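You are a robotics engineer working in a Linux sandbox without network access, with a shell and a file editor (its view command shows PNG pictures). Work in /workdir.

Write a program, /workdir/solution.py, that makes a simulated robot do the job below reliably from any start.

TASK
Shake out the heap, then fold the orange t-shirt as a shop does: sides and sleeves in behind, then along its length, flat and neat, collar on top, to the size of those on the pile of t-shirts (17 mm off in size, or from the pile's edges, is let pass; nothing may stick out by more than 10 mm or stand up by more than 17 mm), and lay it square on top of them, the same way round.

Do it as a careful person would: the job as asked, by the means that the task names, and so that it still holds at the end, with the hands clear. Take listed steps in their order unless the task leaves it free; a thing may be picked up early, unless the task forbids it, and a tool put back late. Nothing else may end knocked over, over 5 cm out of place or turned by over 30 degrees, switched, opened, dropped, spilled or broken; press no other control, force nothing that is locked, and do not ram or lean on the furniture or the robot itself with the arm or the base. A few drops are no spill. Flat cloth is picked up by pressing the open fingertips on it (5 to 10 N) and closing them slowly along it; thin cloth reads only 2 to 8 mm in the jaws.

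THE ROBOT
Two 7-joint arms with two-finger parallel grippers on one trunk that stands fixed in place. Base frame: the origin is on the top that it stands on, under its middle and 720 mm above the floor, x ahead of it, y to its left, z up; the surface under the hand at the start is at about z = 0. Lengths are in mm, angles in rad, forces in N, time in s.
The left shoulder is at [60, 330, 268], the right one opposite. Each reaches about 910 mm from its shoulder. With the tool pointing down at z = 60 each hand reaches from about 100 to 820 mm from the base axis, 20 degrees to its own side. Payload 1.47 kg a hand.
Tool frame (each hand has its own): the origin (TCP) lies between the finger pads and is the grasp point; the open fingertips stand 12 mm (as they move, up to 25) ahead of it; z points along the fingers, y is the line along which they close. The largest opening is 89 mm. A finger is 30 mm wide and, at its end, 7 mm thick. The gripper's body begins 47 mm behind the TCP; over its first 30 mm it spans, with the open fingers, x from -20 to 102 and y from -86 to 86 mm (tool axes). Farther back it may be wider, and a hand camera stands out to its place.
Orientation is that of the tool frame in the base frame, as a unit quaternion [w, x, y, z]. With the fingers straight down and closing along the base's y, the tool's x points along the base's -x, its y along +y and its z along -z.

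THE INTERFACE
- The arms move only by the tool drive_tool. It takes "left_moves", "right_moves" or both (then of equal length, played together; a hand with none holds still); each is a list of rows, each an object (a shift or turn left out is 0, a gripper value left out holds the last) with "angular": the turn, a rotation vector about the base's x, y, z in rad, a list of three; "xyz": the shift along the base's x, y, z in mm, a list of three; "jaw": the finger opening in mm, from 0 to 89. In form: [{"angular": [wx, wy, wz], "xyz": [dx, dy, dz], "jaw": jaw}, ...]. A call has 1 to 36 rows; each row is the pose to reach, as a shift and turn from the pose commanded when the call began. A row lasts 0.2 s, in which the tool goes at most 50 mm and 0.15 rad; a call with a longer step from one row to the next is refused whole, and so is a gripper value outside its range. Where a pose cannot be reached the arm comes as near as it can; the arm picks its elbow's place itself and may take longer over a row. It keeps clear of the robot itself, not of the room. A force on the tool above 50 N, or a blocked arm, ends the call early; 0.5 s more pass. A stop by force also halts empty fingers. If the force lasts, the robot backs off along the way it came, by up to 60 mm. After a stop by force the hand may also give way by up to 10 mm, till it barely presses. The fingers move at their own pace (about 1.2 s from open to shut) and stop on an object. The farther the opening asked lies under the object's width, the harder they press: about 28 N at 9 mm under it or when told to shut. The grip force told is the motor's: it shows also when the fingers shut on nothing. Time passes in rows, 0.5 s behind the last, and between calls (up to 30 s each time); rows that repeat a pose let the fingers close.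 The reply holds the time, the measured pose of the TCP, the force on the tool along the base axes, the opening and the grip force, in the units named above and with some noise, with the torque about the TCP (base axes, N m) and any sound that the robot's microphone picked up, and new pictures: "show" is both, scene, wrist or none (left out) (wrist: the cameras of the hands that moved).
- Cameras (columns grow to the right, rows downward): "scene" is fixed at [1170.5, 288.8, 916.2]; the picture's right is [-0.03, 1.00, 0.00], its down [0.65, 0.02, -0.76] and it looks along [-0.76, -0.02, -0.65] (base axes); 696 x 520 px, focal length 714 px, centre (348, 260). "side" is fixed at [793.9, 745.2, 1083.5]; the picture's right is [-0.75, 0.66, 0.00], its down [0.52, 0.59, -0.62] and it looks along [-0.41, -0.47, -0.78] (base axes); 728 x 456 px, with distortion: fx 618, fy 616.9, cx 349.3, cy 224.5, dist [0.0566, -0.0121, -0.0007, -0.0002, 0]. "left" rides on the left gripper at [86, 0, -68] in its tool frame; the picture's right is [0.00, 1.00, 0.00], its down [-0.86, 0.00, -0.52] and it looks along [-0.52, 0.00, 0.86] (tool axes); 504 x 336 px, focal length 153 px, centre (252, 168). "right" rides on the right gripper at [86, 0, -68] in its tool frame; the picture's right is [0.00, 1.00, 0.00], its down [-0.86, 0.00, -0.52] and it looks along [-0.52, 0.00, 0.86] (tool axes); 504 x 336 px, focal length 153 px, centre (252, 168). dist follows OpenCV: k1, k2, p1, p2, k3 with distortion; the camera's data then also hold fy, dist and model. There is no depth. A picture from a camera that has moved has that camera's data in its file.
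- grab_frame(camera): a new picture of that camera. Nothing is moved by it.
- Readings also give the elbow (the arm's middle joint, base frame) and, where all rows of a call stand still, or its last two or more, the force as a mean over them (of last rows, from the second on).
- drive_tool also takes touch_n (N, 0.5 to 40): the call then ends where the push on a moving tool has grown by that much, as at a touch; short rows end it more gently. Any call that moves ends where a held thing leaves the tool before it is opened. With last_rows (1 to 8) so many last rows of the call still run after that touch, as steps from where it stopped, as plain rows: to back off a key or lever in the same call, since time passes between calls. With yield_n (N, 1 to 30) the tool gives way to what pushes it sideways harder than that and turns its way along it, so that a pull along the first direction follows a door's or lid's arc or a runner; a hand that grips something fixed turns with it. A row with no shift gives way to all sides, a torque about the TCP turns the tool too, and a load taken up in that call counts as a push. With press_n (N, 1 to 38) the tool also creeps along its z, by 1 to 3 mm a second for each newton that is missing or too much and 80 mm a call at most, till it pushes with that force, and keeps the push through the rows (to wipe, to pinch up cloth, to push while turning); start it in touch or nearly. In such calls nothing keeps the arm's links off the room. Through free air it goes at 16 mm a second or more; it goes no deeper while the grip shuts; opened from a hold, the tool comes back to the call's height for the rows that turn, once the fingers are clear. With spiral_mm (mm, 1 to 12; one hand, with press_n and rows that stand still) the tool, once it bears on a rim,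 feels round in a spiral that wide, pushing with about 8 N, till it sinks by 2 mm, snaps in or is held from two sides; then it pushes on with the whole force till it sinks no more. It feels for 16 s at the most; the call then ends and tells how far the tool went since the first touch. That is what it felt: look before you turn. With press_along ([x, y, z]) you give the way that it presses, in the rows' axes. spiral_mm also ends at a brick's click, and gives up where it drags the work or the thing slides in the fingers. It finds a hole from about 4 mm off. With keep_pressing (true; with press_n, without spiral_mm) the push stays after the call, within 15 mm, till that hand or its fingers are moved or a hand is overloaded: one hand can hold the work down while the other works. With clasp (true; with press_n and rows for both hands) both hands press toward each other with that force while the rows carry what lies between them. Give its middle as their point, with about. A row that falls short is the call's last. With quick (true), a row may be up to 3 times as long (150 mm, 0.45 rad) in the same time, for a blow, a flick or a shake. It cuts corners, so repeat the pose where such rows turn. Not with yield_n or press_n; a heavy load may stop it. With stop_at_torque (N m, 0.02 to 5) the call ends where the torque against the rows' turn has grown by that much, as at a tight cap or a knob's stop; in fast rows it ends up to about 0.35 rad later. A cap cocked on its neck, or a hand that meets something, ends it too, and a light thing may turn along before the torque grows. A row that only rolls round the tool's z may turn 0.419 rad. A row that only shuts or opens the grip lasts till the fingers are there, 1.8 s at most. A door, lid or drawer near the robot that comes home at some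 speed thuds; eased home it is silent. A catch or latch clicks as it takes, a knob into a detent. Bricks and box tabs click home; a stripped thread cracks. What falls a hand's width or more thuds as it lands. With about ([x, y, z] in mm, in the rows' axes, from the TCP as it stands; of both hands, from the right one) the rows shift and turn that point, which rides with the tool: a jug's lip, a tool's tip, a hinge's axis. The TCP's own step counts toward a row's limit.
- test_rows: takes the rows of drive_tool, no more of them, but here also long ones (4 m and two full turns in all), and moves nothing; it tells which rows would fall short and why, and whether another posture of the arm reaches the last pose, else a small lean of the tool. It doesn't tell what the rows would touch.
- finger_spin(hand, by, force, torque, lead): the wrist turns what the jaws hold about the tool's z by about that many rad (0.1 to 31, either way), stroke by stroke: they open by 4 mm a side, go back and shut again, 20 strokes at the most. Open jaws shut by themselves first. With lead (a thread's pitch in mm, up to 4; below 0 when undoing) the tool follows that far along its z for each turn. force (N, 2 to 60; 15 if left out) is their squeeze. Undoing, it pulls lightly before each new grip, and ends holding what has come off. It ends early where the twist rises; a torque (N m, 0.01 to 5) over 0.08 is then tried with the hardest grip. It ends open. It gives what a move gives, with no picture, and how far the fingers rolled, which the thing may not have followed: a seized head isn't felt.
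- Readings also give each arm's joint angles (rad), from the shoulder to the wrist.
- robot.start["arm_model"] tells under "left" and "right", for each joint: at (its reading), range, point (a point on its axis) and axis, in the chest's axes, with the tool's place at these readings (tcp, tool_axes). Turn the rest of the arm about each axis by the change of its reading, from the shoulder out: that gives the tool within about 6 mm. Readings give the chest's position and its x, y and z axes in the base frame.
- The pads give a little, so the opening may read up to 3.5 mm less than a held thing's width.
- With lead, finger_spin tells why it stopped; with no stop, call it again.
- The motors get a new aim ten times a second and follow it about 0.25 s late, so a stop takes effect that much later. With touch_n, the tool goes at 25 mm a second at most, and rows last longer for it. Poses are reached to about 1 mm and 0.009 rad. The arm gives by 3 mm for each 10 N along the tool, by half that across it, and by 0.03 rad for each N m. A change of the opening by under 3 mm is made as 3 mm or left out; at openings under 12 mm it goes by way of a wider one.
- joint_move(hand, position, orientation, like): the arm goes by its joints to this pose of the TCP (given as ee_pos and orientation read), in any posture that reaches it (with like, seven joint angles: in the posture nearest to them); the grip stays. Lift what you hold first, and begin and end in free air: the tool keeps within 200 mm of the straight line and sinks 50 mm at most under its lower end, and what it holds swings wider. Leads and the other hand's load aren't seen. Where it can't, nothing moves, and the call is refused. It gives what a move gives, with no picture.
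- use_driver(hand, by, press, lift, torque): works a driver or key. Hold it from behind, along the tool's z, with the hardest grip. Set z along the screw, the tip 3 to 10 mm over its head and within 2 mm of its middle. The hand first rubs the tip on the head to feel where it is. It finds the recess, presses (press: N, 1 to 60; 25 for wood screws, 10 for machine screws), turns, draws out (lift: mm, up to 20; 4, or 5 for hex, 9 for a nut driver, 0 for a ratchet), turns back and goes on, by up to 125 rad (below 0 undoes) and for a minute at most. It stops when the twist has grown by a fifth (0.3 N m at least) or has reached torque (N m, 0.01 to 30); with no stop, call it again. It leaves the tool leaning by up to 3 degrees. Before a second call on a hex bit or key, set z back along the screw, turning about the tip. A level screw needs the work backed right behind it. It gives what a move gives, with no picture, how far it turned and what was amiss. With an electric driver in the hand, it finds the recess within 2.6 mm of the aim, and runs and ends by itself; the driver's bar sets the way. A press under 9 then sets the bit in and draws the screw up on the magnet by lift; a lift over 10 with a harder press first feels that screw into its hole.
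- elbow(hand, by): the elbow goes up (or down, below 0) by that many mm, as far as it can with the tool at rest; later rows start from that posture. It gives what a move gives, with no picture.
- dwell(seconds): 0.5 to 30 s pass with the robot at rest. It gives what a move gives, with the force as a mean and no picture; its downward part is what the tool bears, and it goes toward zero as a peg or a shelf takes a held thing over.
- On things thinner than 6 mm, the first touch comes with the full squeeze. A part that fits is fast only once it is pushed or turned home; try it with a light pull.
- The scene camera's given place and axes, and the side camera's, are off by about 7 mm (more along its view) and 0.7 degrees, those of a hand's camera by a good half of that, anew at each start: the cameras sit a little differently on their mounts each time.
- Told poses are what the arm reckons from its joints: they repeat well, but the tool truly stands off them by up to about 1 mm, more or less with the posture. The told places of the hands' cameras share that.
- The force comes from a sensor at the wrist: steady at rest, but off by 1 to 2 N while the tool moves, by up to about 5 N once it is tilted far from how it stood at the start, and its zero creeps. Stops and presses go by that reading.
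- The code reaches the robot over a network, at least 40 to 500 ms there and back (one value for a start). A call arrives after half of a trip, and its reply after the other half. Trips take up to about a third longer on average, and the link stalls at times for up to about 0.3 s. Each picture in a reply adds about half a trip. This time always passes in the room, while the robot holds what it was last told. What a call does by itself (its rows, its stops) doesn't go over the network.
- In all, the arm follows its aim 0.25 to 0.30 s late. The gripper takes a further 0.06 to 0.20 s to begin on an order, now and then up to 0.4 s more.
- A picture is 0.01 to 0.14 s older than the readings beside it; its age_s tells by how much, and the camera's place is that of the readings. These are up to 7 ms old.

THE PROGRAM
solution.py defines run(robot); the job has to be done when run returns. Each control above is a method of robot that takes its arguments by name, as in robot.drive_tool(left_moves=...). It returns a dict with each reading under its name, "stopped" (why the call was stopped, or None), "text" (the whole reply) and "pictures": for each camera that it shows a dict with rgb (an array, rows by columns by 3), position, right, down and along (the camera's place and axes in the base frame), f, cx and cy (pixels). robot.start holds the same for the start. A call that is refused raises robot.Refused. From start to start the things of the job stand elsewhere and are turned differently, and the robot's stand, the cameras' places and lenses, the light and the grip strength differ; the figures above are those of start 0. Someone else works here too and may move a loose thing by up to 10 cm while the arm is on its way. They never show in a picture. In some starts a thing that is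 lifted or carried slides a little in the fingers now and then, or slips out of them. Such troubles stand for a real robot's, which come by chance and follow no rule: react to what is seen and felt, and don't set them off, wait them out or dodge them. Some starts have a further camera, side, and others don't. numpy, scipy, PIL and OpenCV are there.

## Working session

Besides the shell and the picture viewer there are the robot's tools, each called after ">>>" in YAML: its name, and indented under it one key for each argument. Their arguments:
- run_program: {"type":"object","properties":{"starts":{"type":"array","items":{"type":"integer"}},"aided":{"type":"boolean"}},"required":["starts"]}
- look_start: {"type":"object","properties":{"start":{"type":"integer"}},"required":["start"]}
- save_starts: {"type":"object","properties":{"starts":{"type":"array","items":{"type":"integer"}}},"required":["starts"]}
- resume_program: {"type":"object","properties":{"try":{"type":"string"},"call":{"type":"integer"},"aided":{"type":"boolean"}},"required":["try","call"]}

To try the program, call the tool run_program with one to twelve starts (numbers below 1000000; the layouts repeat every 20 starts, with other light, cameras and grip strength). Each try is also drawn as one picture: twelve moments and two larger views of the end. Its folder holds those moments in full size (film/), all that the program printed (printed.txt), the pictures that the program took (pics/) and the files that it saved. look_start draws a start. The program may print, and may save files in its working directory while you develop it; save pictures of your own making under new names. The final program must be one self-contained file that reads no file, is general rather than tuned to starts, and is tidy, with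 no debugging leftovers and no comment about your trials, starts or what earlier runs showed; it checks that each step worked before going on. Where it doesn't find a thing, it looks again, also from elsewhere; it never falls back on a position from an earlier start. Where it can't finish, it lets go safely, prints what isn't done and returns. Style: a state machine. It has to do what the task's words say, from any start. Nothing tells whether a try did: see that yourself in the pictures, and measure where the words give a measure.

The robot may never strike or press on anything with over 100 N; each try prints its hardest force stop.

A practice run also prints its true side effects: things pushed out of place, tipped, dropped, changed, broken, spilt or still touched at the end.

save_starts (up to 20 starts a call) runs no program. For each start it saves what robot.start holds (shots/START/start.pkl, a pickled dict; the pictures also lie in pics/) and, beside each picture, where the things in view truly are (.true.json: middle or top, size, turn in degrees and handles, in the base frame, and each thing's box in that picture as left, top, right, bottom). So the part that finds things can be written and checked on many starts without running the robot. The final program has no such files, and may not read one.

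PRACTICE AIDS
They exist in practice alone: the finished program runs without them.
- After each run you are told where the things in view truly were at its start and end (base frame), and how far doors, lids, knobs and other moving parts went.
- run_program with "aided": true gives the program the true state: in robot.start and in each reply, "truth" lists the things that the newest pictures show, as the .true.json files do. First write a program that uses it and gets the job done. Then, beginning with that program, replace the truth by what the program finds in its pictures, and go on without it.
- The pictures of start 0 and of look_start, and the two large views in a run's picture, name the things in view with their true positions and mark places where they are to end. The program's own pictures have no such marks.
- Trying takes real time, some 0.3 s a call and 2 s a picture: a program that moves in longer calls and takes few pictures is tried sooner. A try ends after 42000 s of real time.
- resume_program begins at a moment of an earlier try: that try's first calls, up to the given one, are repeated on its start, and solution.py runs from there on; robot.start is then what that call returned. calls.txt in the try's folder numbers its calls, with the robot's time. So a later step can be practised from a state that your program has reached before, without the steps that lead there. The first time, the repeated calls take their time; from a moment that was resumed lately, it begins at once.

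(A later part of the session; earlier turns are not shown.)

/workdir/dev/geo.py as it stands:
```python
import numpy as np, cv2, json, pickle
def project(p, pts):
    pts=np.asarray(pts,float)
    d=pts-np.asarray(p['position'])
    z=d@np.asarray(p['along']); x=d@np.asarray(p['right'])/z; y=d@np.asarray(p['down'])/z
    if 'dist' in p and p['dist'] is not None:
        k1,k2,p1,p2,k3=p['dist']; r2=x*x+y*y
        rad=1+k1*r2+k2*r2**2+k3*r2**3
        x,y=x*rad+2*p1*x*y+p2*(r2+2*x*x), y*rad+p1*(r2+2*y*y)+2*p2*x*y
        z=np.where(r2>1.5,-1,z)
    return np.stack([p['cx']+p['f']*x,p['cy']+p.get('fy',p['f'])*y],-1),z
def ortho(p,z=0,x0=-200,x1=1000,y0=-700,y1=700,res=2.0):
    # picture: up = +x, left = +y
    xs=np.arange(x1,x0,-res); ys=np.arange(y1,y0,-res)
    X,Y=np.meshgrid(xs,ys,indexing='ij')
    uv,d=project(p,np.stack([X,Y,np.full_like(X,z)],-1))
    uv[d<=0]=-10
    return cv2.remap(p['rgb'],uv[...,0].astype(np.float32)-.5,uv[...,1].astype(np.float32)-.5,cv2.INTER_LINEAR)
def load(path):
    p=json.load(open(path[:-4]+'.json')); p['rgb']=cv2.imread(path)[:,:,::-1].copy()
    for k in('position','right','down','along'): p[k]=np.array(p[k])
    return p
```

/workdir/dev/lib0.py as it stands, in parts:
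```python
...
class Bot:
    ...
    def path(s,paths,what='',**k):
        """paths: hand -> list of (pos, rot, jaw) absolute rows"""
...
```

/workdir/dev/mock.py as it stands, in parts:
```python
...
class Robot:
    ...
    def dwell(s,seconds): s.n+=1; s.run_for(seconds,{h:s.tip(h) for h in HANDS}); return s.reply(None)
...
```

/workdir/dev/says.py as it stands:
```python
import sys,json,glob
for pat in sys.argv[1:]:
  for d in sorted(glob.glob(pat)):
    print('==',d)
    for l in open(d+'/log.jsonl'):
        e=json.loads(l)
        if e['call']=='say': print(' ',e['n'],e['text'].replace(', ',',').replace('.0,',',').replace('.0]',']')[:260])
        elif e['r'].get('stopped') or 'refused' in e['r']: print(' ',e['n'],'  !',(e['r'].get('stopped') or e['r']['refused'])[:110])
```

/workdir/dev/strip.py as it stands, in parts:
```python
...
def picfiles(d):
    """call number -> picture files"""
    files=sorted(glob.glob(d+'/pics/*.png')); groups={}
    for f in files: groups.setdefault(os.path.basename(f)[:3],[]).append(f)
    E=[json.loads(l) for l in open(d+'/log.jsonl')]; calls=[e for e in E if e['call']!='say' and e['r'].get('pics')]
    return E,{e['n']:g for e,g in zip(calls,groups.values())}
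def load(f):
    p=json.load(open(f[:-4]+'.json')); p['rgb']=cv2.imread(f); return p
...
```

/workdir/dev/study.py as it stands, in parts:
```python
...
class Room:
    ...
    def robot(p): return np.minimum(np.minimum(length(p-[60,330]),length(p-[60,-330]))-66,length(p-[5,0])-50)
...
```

```bash
cd /workdir; python3 dev/strip.py view/a.png 560 1.4 2:3 runs/007_start{1,9,8,10,11,12} 2>&1 | tail -2; COLS=3 python3 dev/strip.py view/a.png 560 1.2 2:3 runs/007_start{1,9,8,10,11,12}; python3 - <<'E'
import json
d=json.load(open('/workdir/shots/1/pics/000_scene.true.json')) if __import__('os').path.exists('/workdir/shots/1/pics/000_scene.true.json') else None
print(json.dumps(d)[:3000])
E
```

```text
{"time_s": 0.0, "things": [{"name": "orange t-shirt", "centre": [534.0, 1.0, 32.0], "corners": [[413.0, 21.0, 4.0], [426.0, -35.0, 4.0], [651.0, -49.0, 8.0], [635.0, 40.0, 2.0]], "top_z": 111.0, "own_corners": [[481.0, -58.0, 1.0], [526.0, -1.0, 1.0], [638.0, -34.0, 1.0], [440.0, 16.0, 1.0]], "lies_open": 0.21, "neck": [609.0, 44.0, 5.0], "box": [231, 378, 404, 520]}, {"name": "folded yellow t-shirt", "centre": [268.0, -135.0, 31.0], "size": [189.0, 229.0, 21.0], "yaw": -57.0, "tilt": 0, "foot_top_z": [21.0, 42.0], "box": [129, 221, 314, 360]}, {"name": "folded grey t-shirt", "centre": [282.0, -138.0, 10.0], "size": [189.0, 229.0, 21.0], "yaw": -59.0, "tilt": 0, "foot_top_z": [-2.0, 22.0], "box": [132, 276, 313, 376]}, {"name": "apple", "centre": [387.0, 538.0, 79.0], "size": [74.0, 72.0, 66.0], "yaw": 13.0, "tilt": 0, "foot_top_z": [46.0, 112.0]}]}
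```

View /workdir/view/a.png

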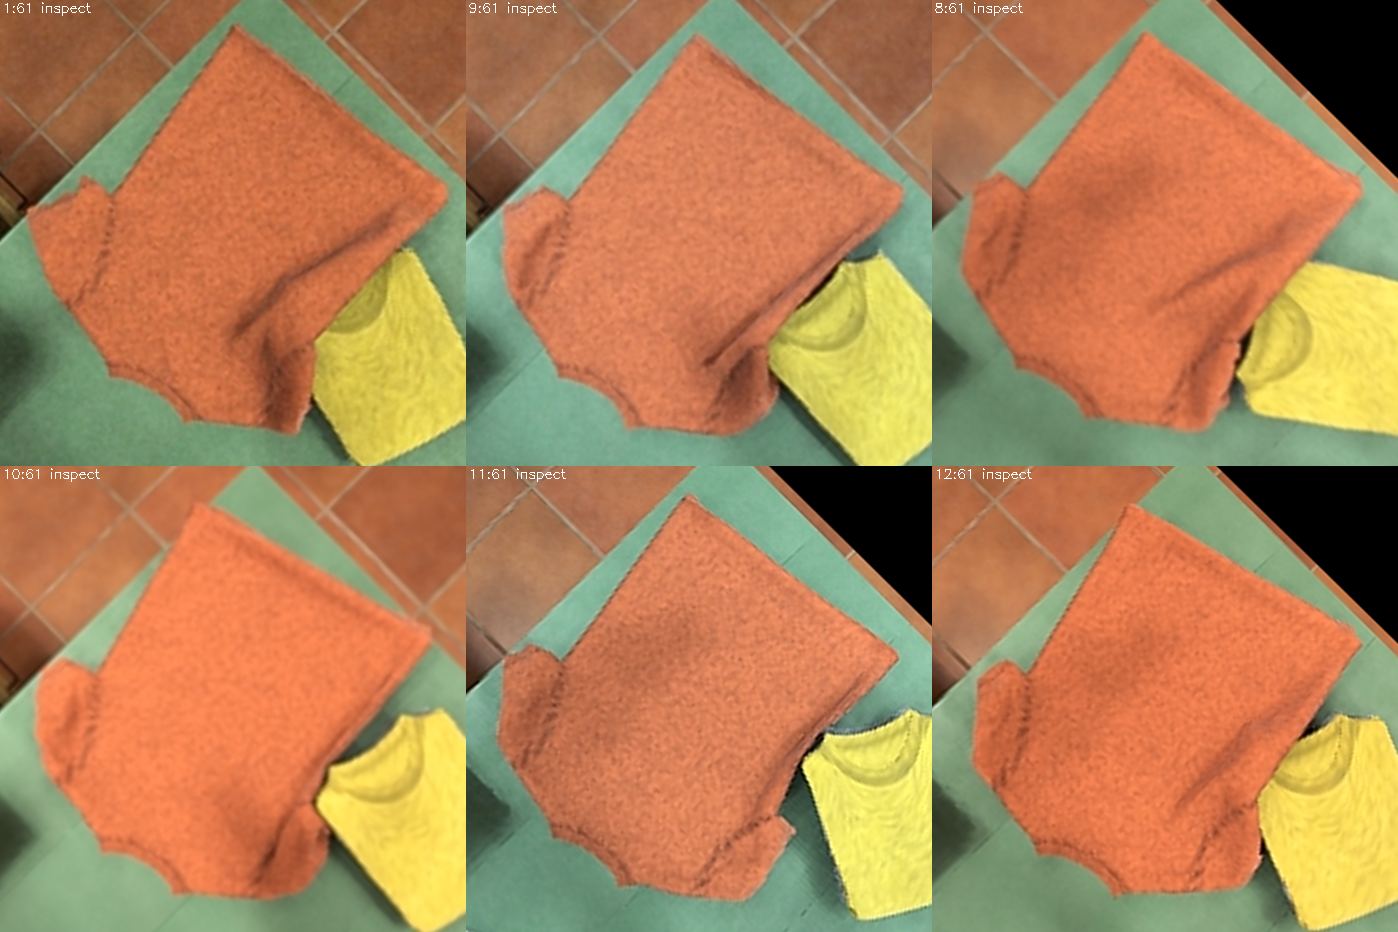

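```bash
cd /workdir; cp solution.py dev/sol007.py; cat > solution.py <<'E'
import time
def run(robot):
    t=time.time(); print('begin',t, list(robot.start)[:40])
    robot.dwell(seconds=3)
    print('end',time.time(),time.time()-t)
E
```

```text
(no output)
```

>>> resume_program:
  try: "007_start1"
  call: 5

```text
start 1: the program ran to its end; ended at 16 s after 1 calls; force stops 0; side effects: none; picture: runs/008_start1/film.png
truly, at the start (base frame, mm): orange t-shirt middle [534.0, 1.0, 32.0], its own corners (two of the hem, then the upper outer ends) [[481.0, -58.0, 1.0], [526.0, -1.0, 1.0], [638.0, -34.0, 1.0], [440.0, 16.0, 1.0]], the middle of its top edge [609.0, 44.0, 5.0], 21% lying open; folded yellow t-shirt middle [268.0, -135.0, 31.0], turned -57.0 degrees; folded grey t-shirt middle [282.0, -138.0, 10.0], turned -59.0 degrees; apple middle [387.0, 538.0, 79.0], turned 13.0 degrees
truly, at the end (base frame, mm): orange t-shirt middle [534.0, 1.0, 32.0], its own corners (two of the hem, then the upper outer ends) [[481.0, -58.0, 1.0], [526.0, -1.0, 1.0], [638.0, -34.0, 1.0], [440.0, 16.0, 1.0]], the middle of its top edge [609.0, 44.0, 5.0], 21% lying open
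begin 1798676550.9732134 ['stopped', 'text', 't', 'left_ee_pos', 'left_orientation', 'left_wrist_force', 'left_torque', 'left_width', 'left_gripper_force', 'left_joint angles', 'left_elbow', 'right_ee_pos', 'right_orientation', 'right_wrist_force', 'right_torque', 'right_width', 'right_gripper_force', 'right_joint angles', 'right_elbow', 'chest position', 'chest axes', 'taken', 'pictures', 'arm_model']
end 1798676561.7356513 10.762438297271729
```

>>> resume_program:
  try: "007_start9"
  call: 5

```text
start 9: the program ran to its end; ended at 16 s after 1 calls; force stops 0; side effects: none; picture: runs/009_start9/film.png
truly, at the start (base frame, mm): orange t-shirt middle [485.0, 63.0, 32.0], its own corners (two of the hem, then the upper outer ends) [[427.0, 9.0, 1.0], [477.0, 62.0, 1.0], [587.0, 20.0, 1.0], [393.0, 86.0, 1.0]], the middle of its top edge [563.0, 101.0, 5.0], 21% lying open; folded yellow t-shirt middle [270.0, -174.0, 31.0], turned -50.0 degrees; folded grey t-shirt middle [286.0, -177.0, 10.0], turned -53.0 degrees; apple middle [387.0, 538.0, 79.0], turned 13.0 degrees; apple middle [454.0, 611.0, 78.0], turned -82.0 degrees; apple middle [319.0, 606.0, 76.0], turned 154.0 degrees
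truly, at the end (base frame, mm): orange t-shirt middle [485.0, 63.0, 32.0], its own corners (two of the hem, then the upper outer ends) [[427.0, 9.0, 1.0], [477.0, 62.0, 1.0], [587.0, 20.0, 1.0], [393.0, 86.0, 1.0]], the middle of its top edge [563.0, 101.0, 5.0], 21% lying open
begin 1798676668.770397 ['stopped', 'text', 't', 'left_ee_pos', 'left_orientation', 'left_wrist_force', 'left_torque', 'left_width', 'left_gripper_force', 'left_joint angles', 'left_elbow', 'right_ee_pos', 'right_orientation', 'right_wrist_force', 'right_torque', 'right_width', 'right_gripper_force', 'right_joint angles', 'right_elbow', 'chest position', 'chest axes', 'taken', 'pictures', 'arm_model']
end 1798676678.3634794 9.593082666397095
```

```bash
cd /workdir; ls runs | tail -3
```

```text
007_start9
008_start1
009_start9
```

```bash
cd /workdir; python3 dev/strip.py view/a.png 520 1.3 3:8 runs/007_start{9,11,12,8}; python3 dev/says.py 'runs/007_start9' 'runs/007_start11' | grep -v '^ *[0-5]\?[0-9] '
```

```text
== runs/007_start9
  61 LOOK area 133407 print 0
  61 fit_body {'origin': [568.4,-95.2],'angle': 139.9,'width': 305.2,'reach': 426.3,'waviness': 2.5}
  61 STATE fold_sides t 139.6 real 2779
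  61 PLAN 3 1 ('right','left') [3.1,3.1] from [[453,-180],[229,-43]] to [[511,-111],[338,86]]
  61   WHY l pile 3@2/14 p[219,-56,24] q[1.2,0.2,-0,2.4,-0,0.5,0.5]
  71 STATE fold_sides t 162.1 real 3291
  76 LOOK area 102773 print 0
  76 fit_body {'origin': [582.9,-88.9],'angle': 145.1,'width': 305.2,'reach': 432.5,'waviness': 1.0}
  76 PLAN 26 14 ('right',) [3.1] from [[439,239]] to [[334,88]]
  90 LOOK area 86288 print 0
  90 PLAN 54 15 ('left',) [0] from [[629,37]] to [[589,-21]]
  98 STATE fold_sides t 216.6 real 3996
  103 LOOK area 83340 print 0
  103 STATE fold_length t 223.2 real 4021
  103 fit_body {'origin': [586.3,-89.2],'angle': 147.7,'width': 202,'reach': 433.9,'waviness': 2.0}
  103 PLAN 18 9 ('right','left') [3.1,3.1] from [[521,-140],[603,-9]] to [[215,53],[298,184]]
  113 STATE stack t 250.4 real 4475
  118 square_up {'origin': [268.8,-174],'angle': 40.7,'size': [214.9,178.8],'top': 0.0}
  118 square_up {'origin': [269.2,-173.6],'angle': 40.6,'size': [213.9,179.2],'top': 0.0}
  122 LOOK area 44426 print 0
  122 square_up {'origin': [311.7,87.2],'angle': 147.2,'size': [225.4,207.5],'top': 0.0}
  122 PLAN 39 15 ('right',) [3.1] from [[381,42]] to [[206,-227]]
  131 STATE check t 286.3 real 4993
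  135 LOOK area 41278 print 0
== runs/007_start11
  61 LOOK area 137464 print 0
  61 fit_body {'origin': [555.8,-78.6],'angle': 142.7,'width': 312,'reach': 425.9,'waviness': 6.6}
  61 STATE fold_sides t 159.1 real 2761
  61 PLAN 3 1 ('right','left') [3.1,3.1] from [[443,-171],[204,-33]] to [[500,-96],[304,98]]
  61   WHY r pile 3@2/14 p[433,-183,24] q[0.4,0.2,0,2.5,-0,0.4,1]
  71 STATE fold_sides t 183.2 real 3224
  76 LOOK area 108484 print 0
  76 fit_body {'origin': [564.7,-75.2],'angle': 144.4,'width': 312,'reach': 430.9,'waviness': 1.0}
  76 PLAN 50 14 ('right',) [0] from [[439,247]] to [[330,94]]
  90 LOOK area 84690 print 0
  90 PLAN 54 15 ('left',) [0] from [[614,51]] to [[571,-9]]
  98 SETBACK fold_sides the fingers did not catch the cloth
  99 STATE fold_sides t 242.1 real 3883
  104 LOOK area 84899 print 0
  104 fit_body {'origin': [546.1,-110.9],'angle': 150.5,'width': 312,'reach': 434.9,'waviness': 1.2}
  104 PLAN 41 14 ('right','left') [0,0] from [[582,22],[299,193]] to [[544,-46],[258,104]]
  114 STATE fold_sides t 275.8 real 4362
  119 LOOK area 63718 print 0
  119 STATE fold_length t 283.9 real 4397
  119 fit_body {'origin': [560.3,-94],'angle': 148.6,'width': 154.6,'reach': 432.5,'waviness': 1.7}
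  119 PLAN 8 -1 ('right','left') [3.5,3.1] from [[506,-127],[567,-36]] to [[199,60],[256,153]]
  129 STATE stack t 314.7 real 4836
  129 out of time
```

View /workdir/view/a.png

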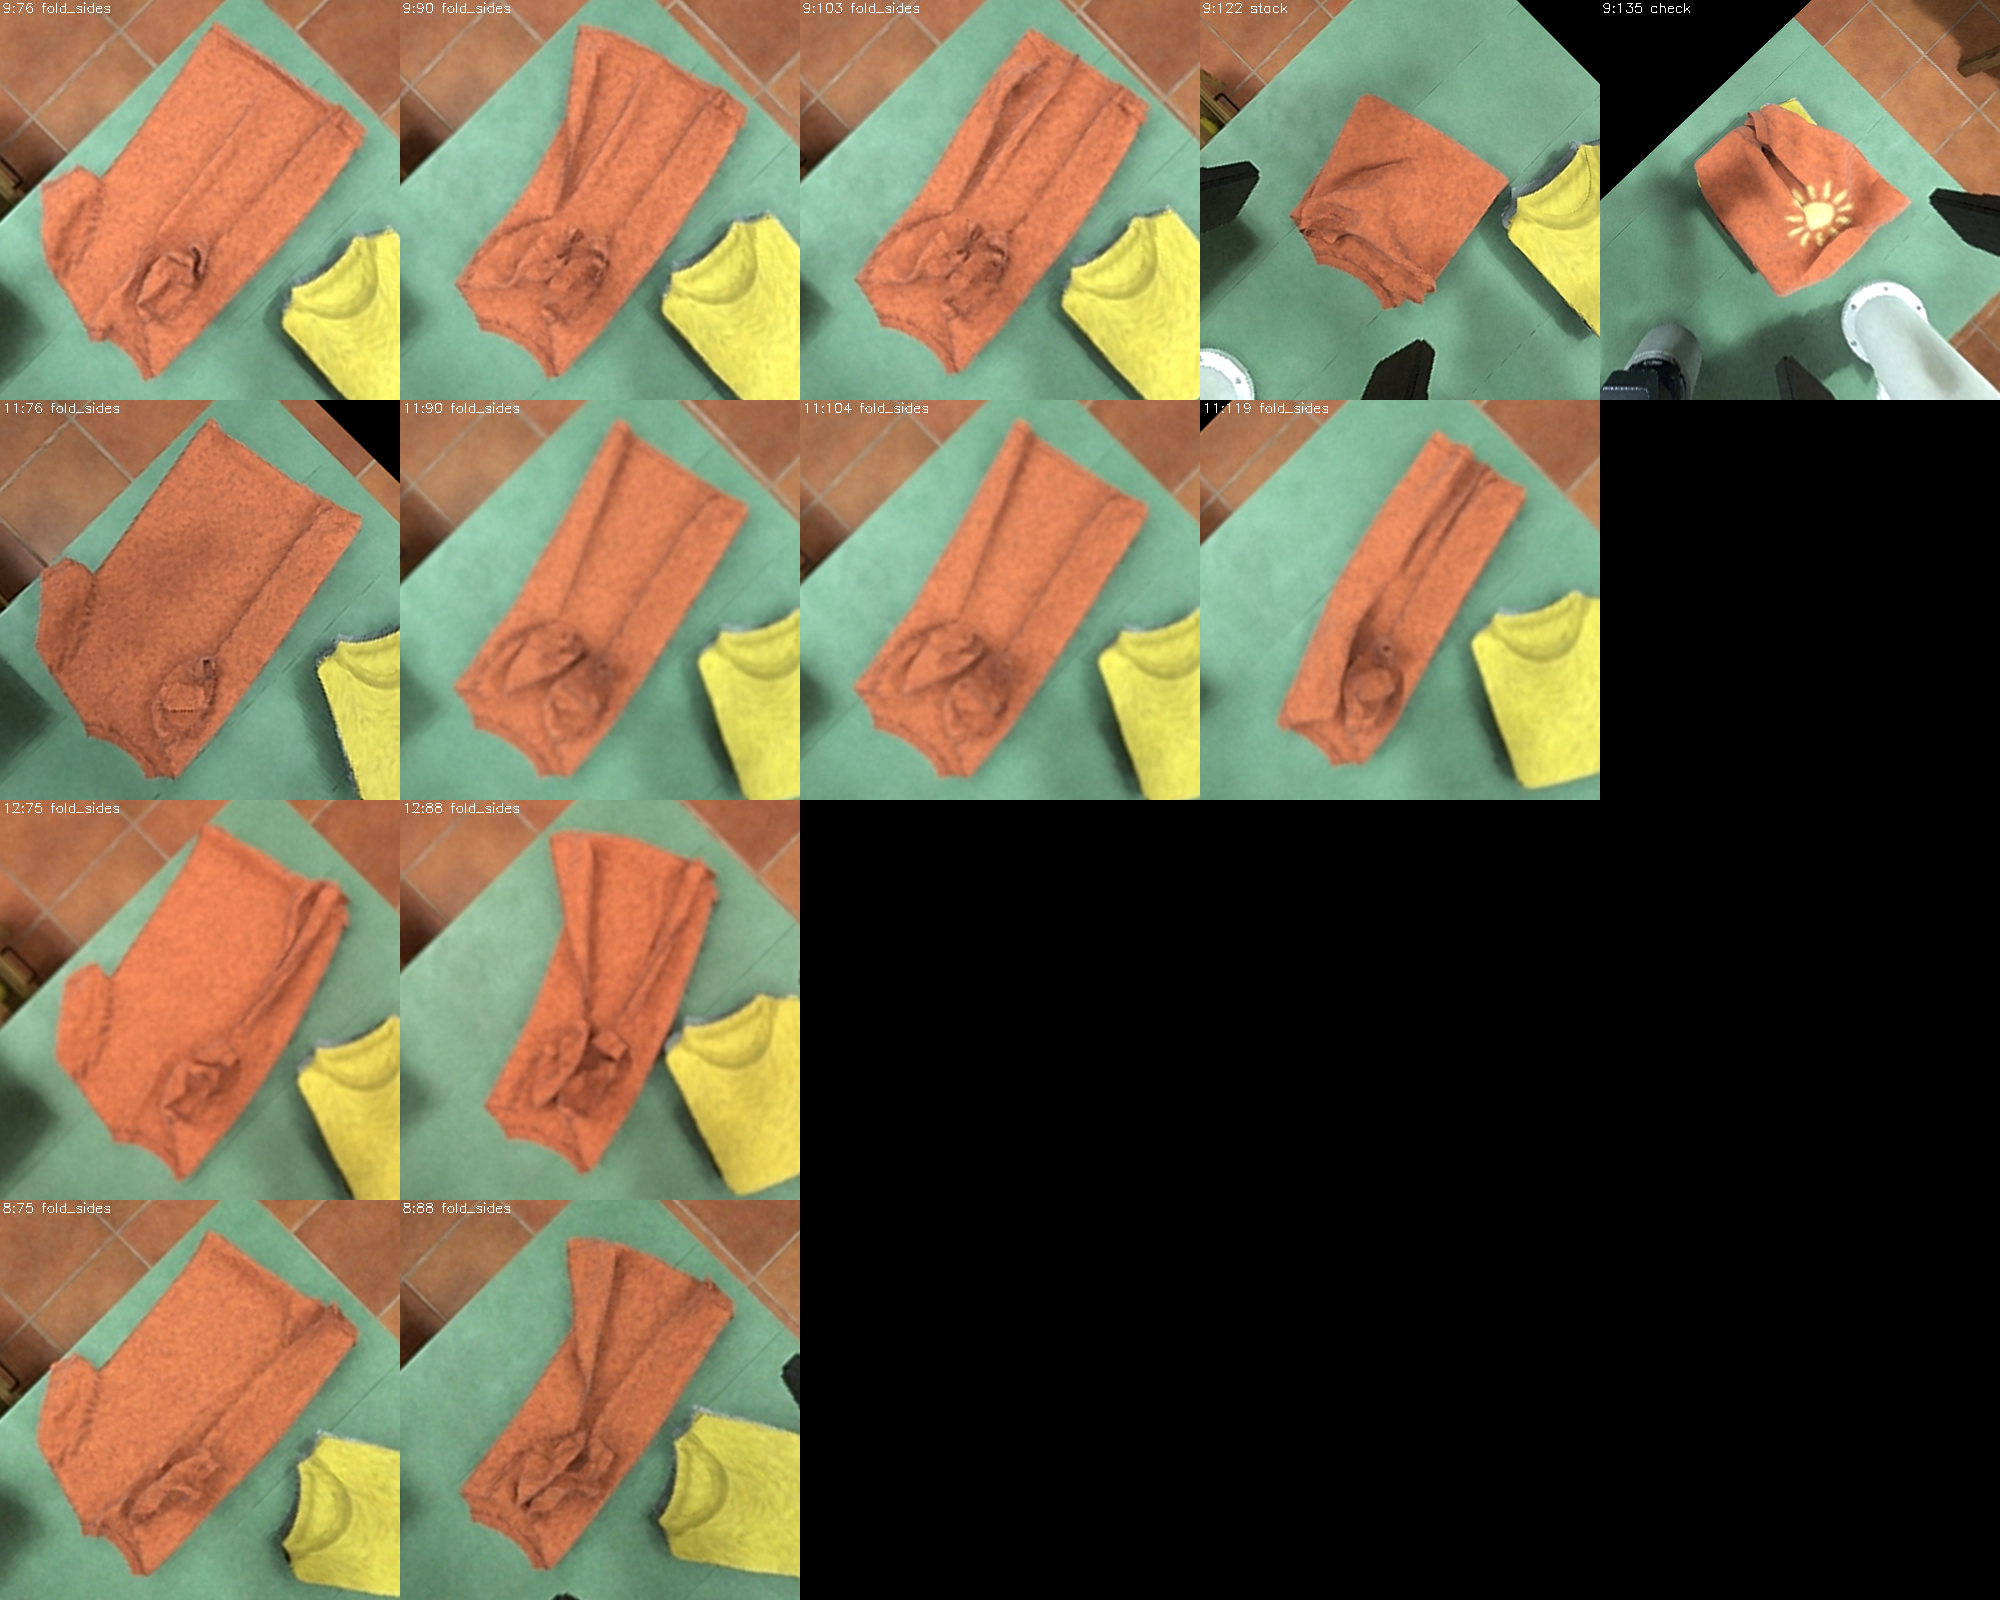

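```bash
cd /workdir; python3 - <<'E'
import sys; sys.path.insert(0,'dev')
from strip import *
rows=[]
for s in (1,11,13,8):
    E,F=picfiles(f'runs/007_start{s}')
    ns=[n for n in F if 48<=n<=62 and 'scene' in F[n][0]]
    print(s,ns)
    ims=[cv2.imread(F[n][0])[:,60:640] for n in ns[:6]]
    ims=[cv2.resize(i,None,fx=.7,fy=.7,interpolation=cv2.INTER_AREA) for i in ims]
    rows.append(np.hstack([ims[i] for i in (0,1,3,4,5)]))
cv2.imwrite('view/a.png',np.vstack(rows))
E
```

```text
1 [51, 52, 53, 54, 55, 56]
11 [51, 52, 53, 54, 55, 56]
13 [53, 54, 55, 56, 57, 58]
8 [51, 52, 53, 54, 55, 56]
```

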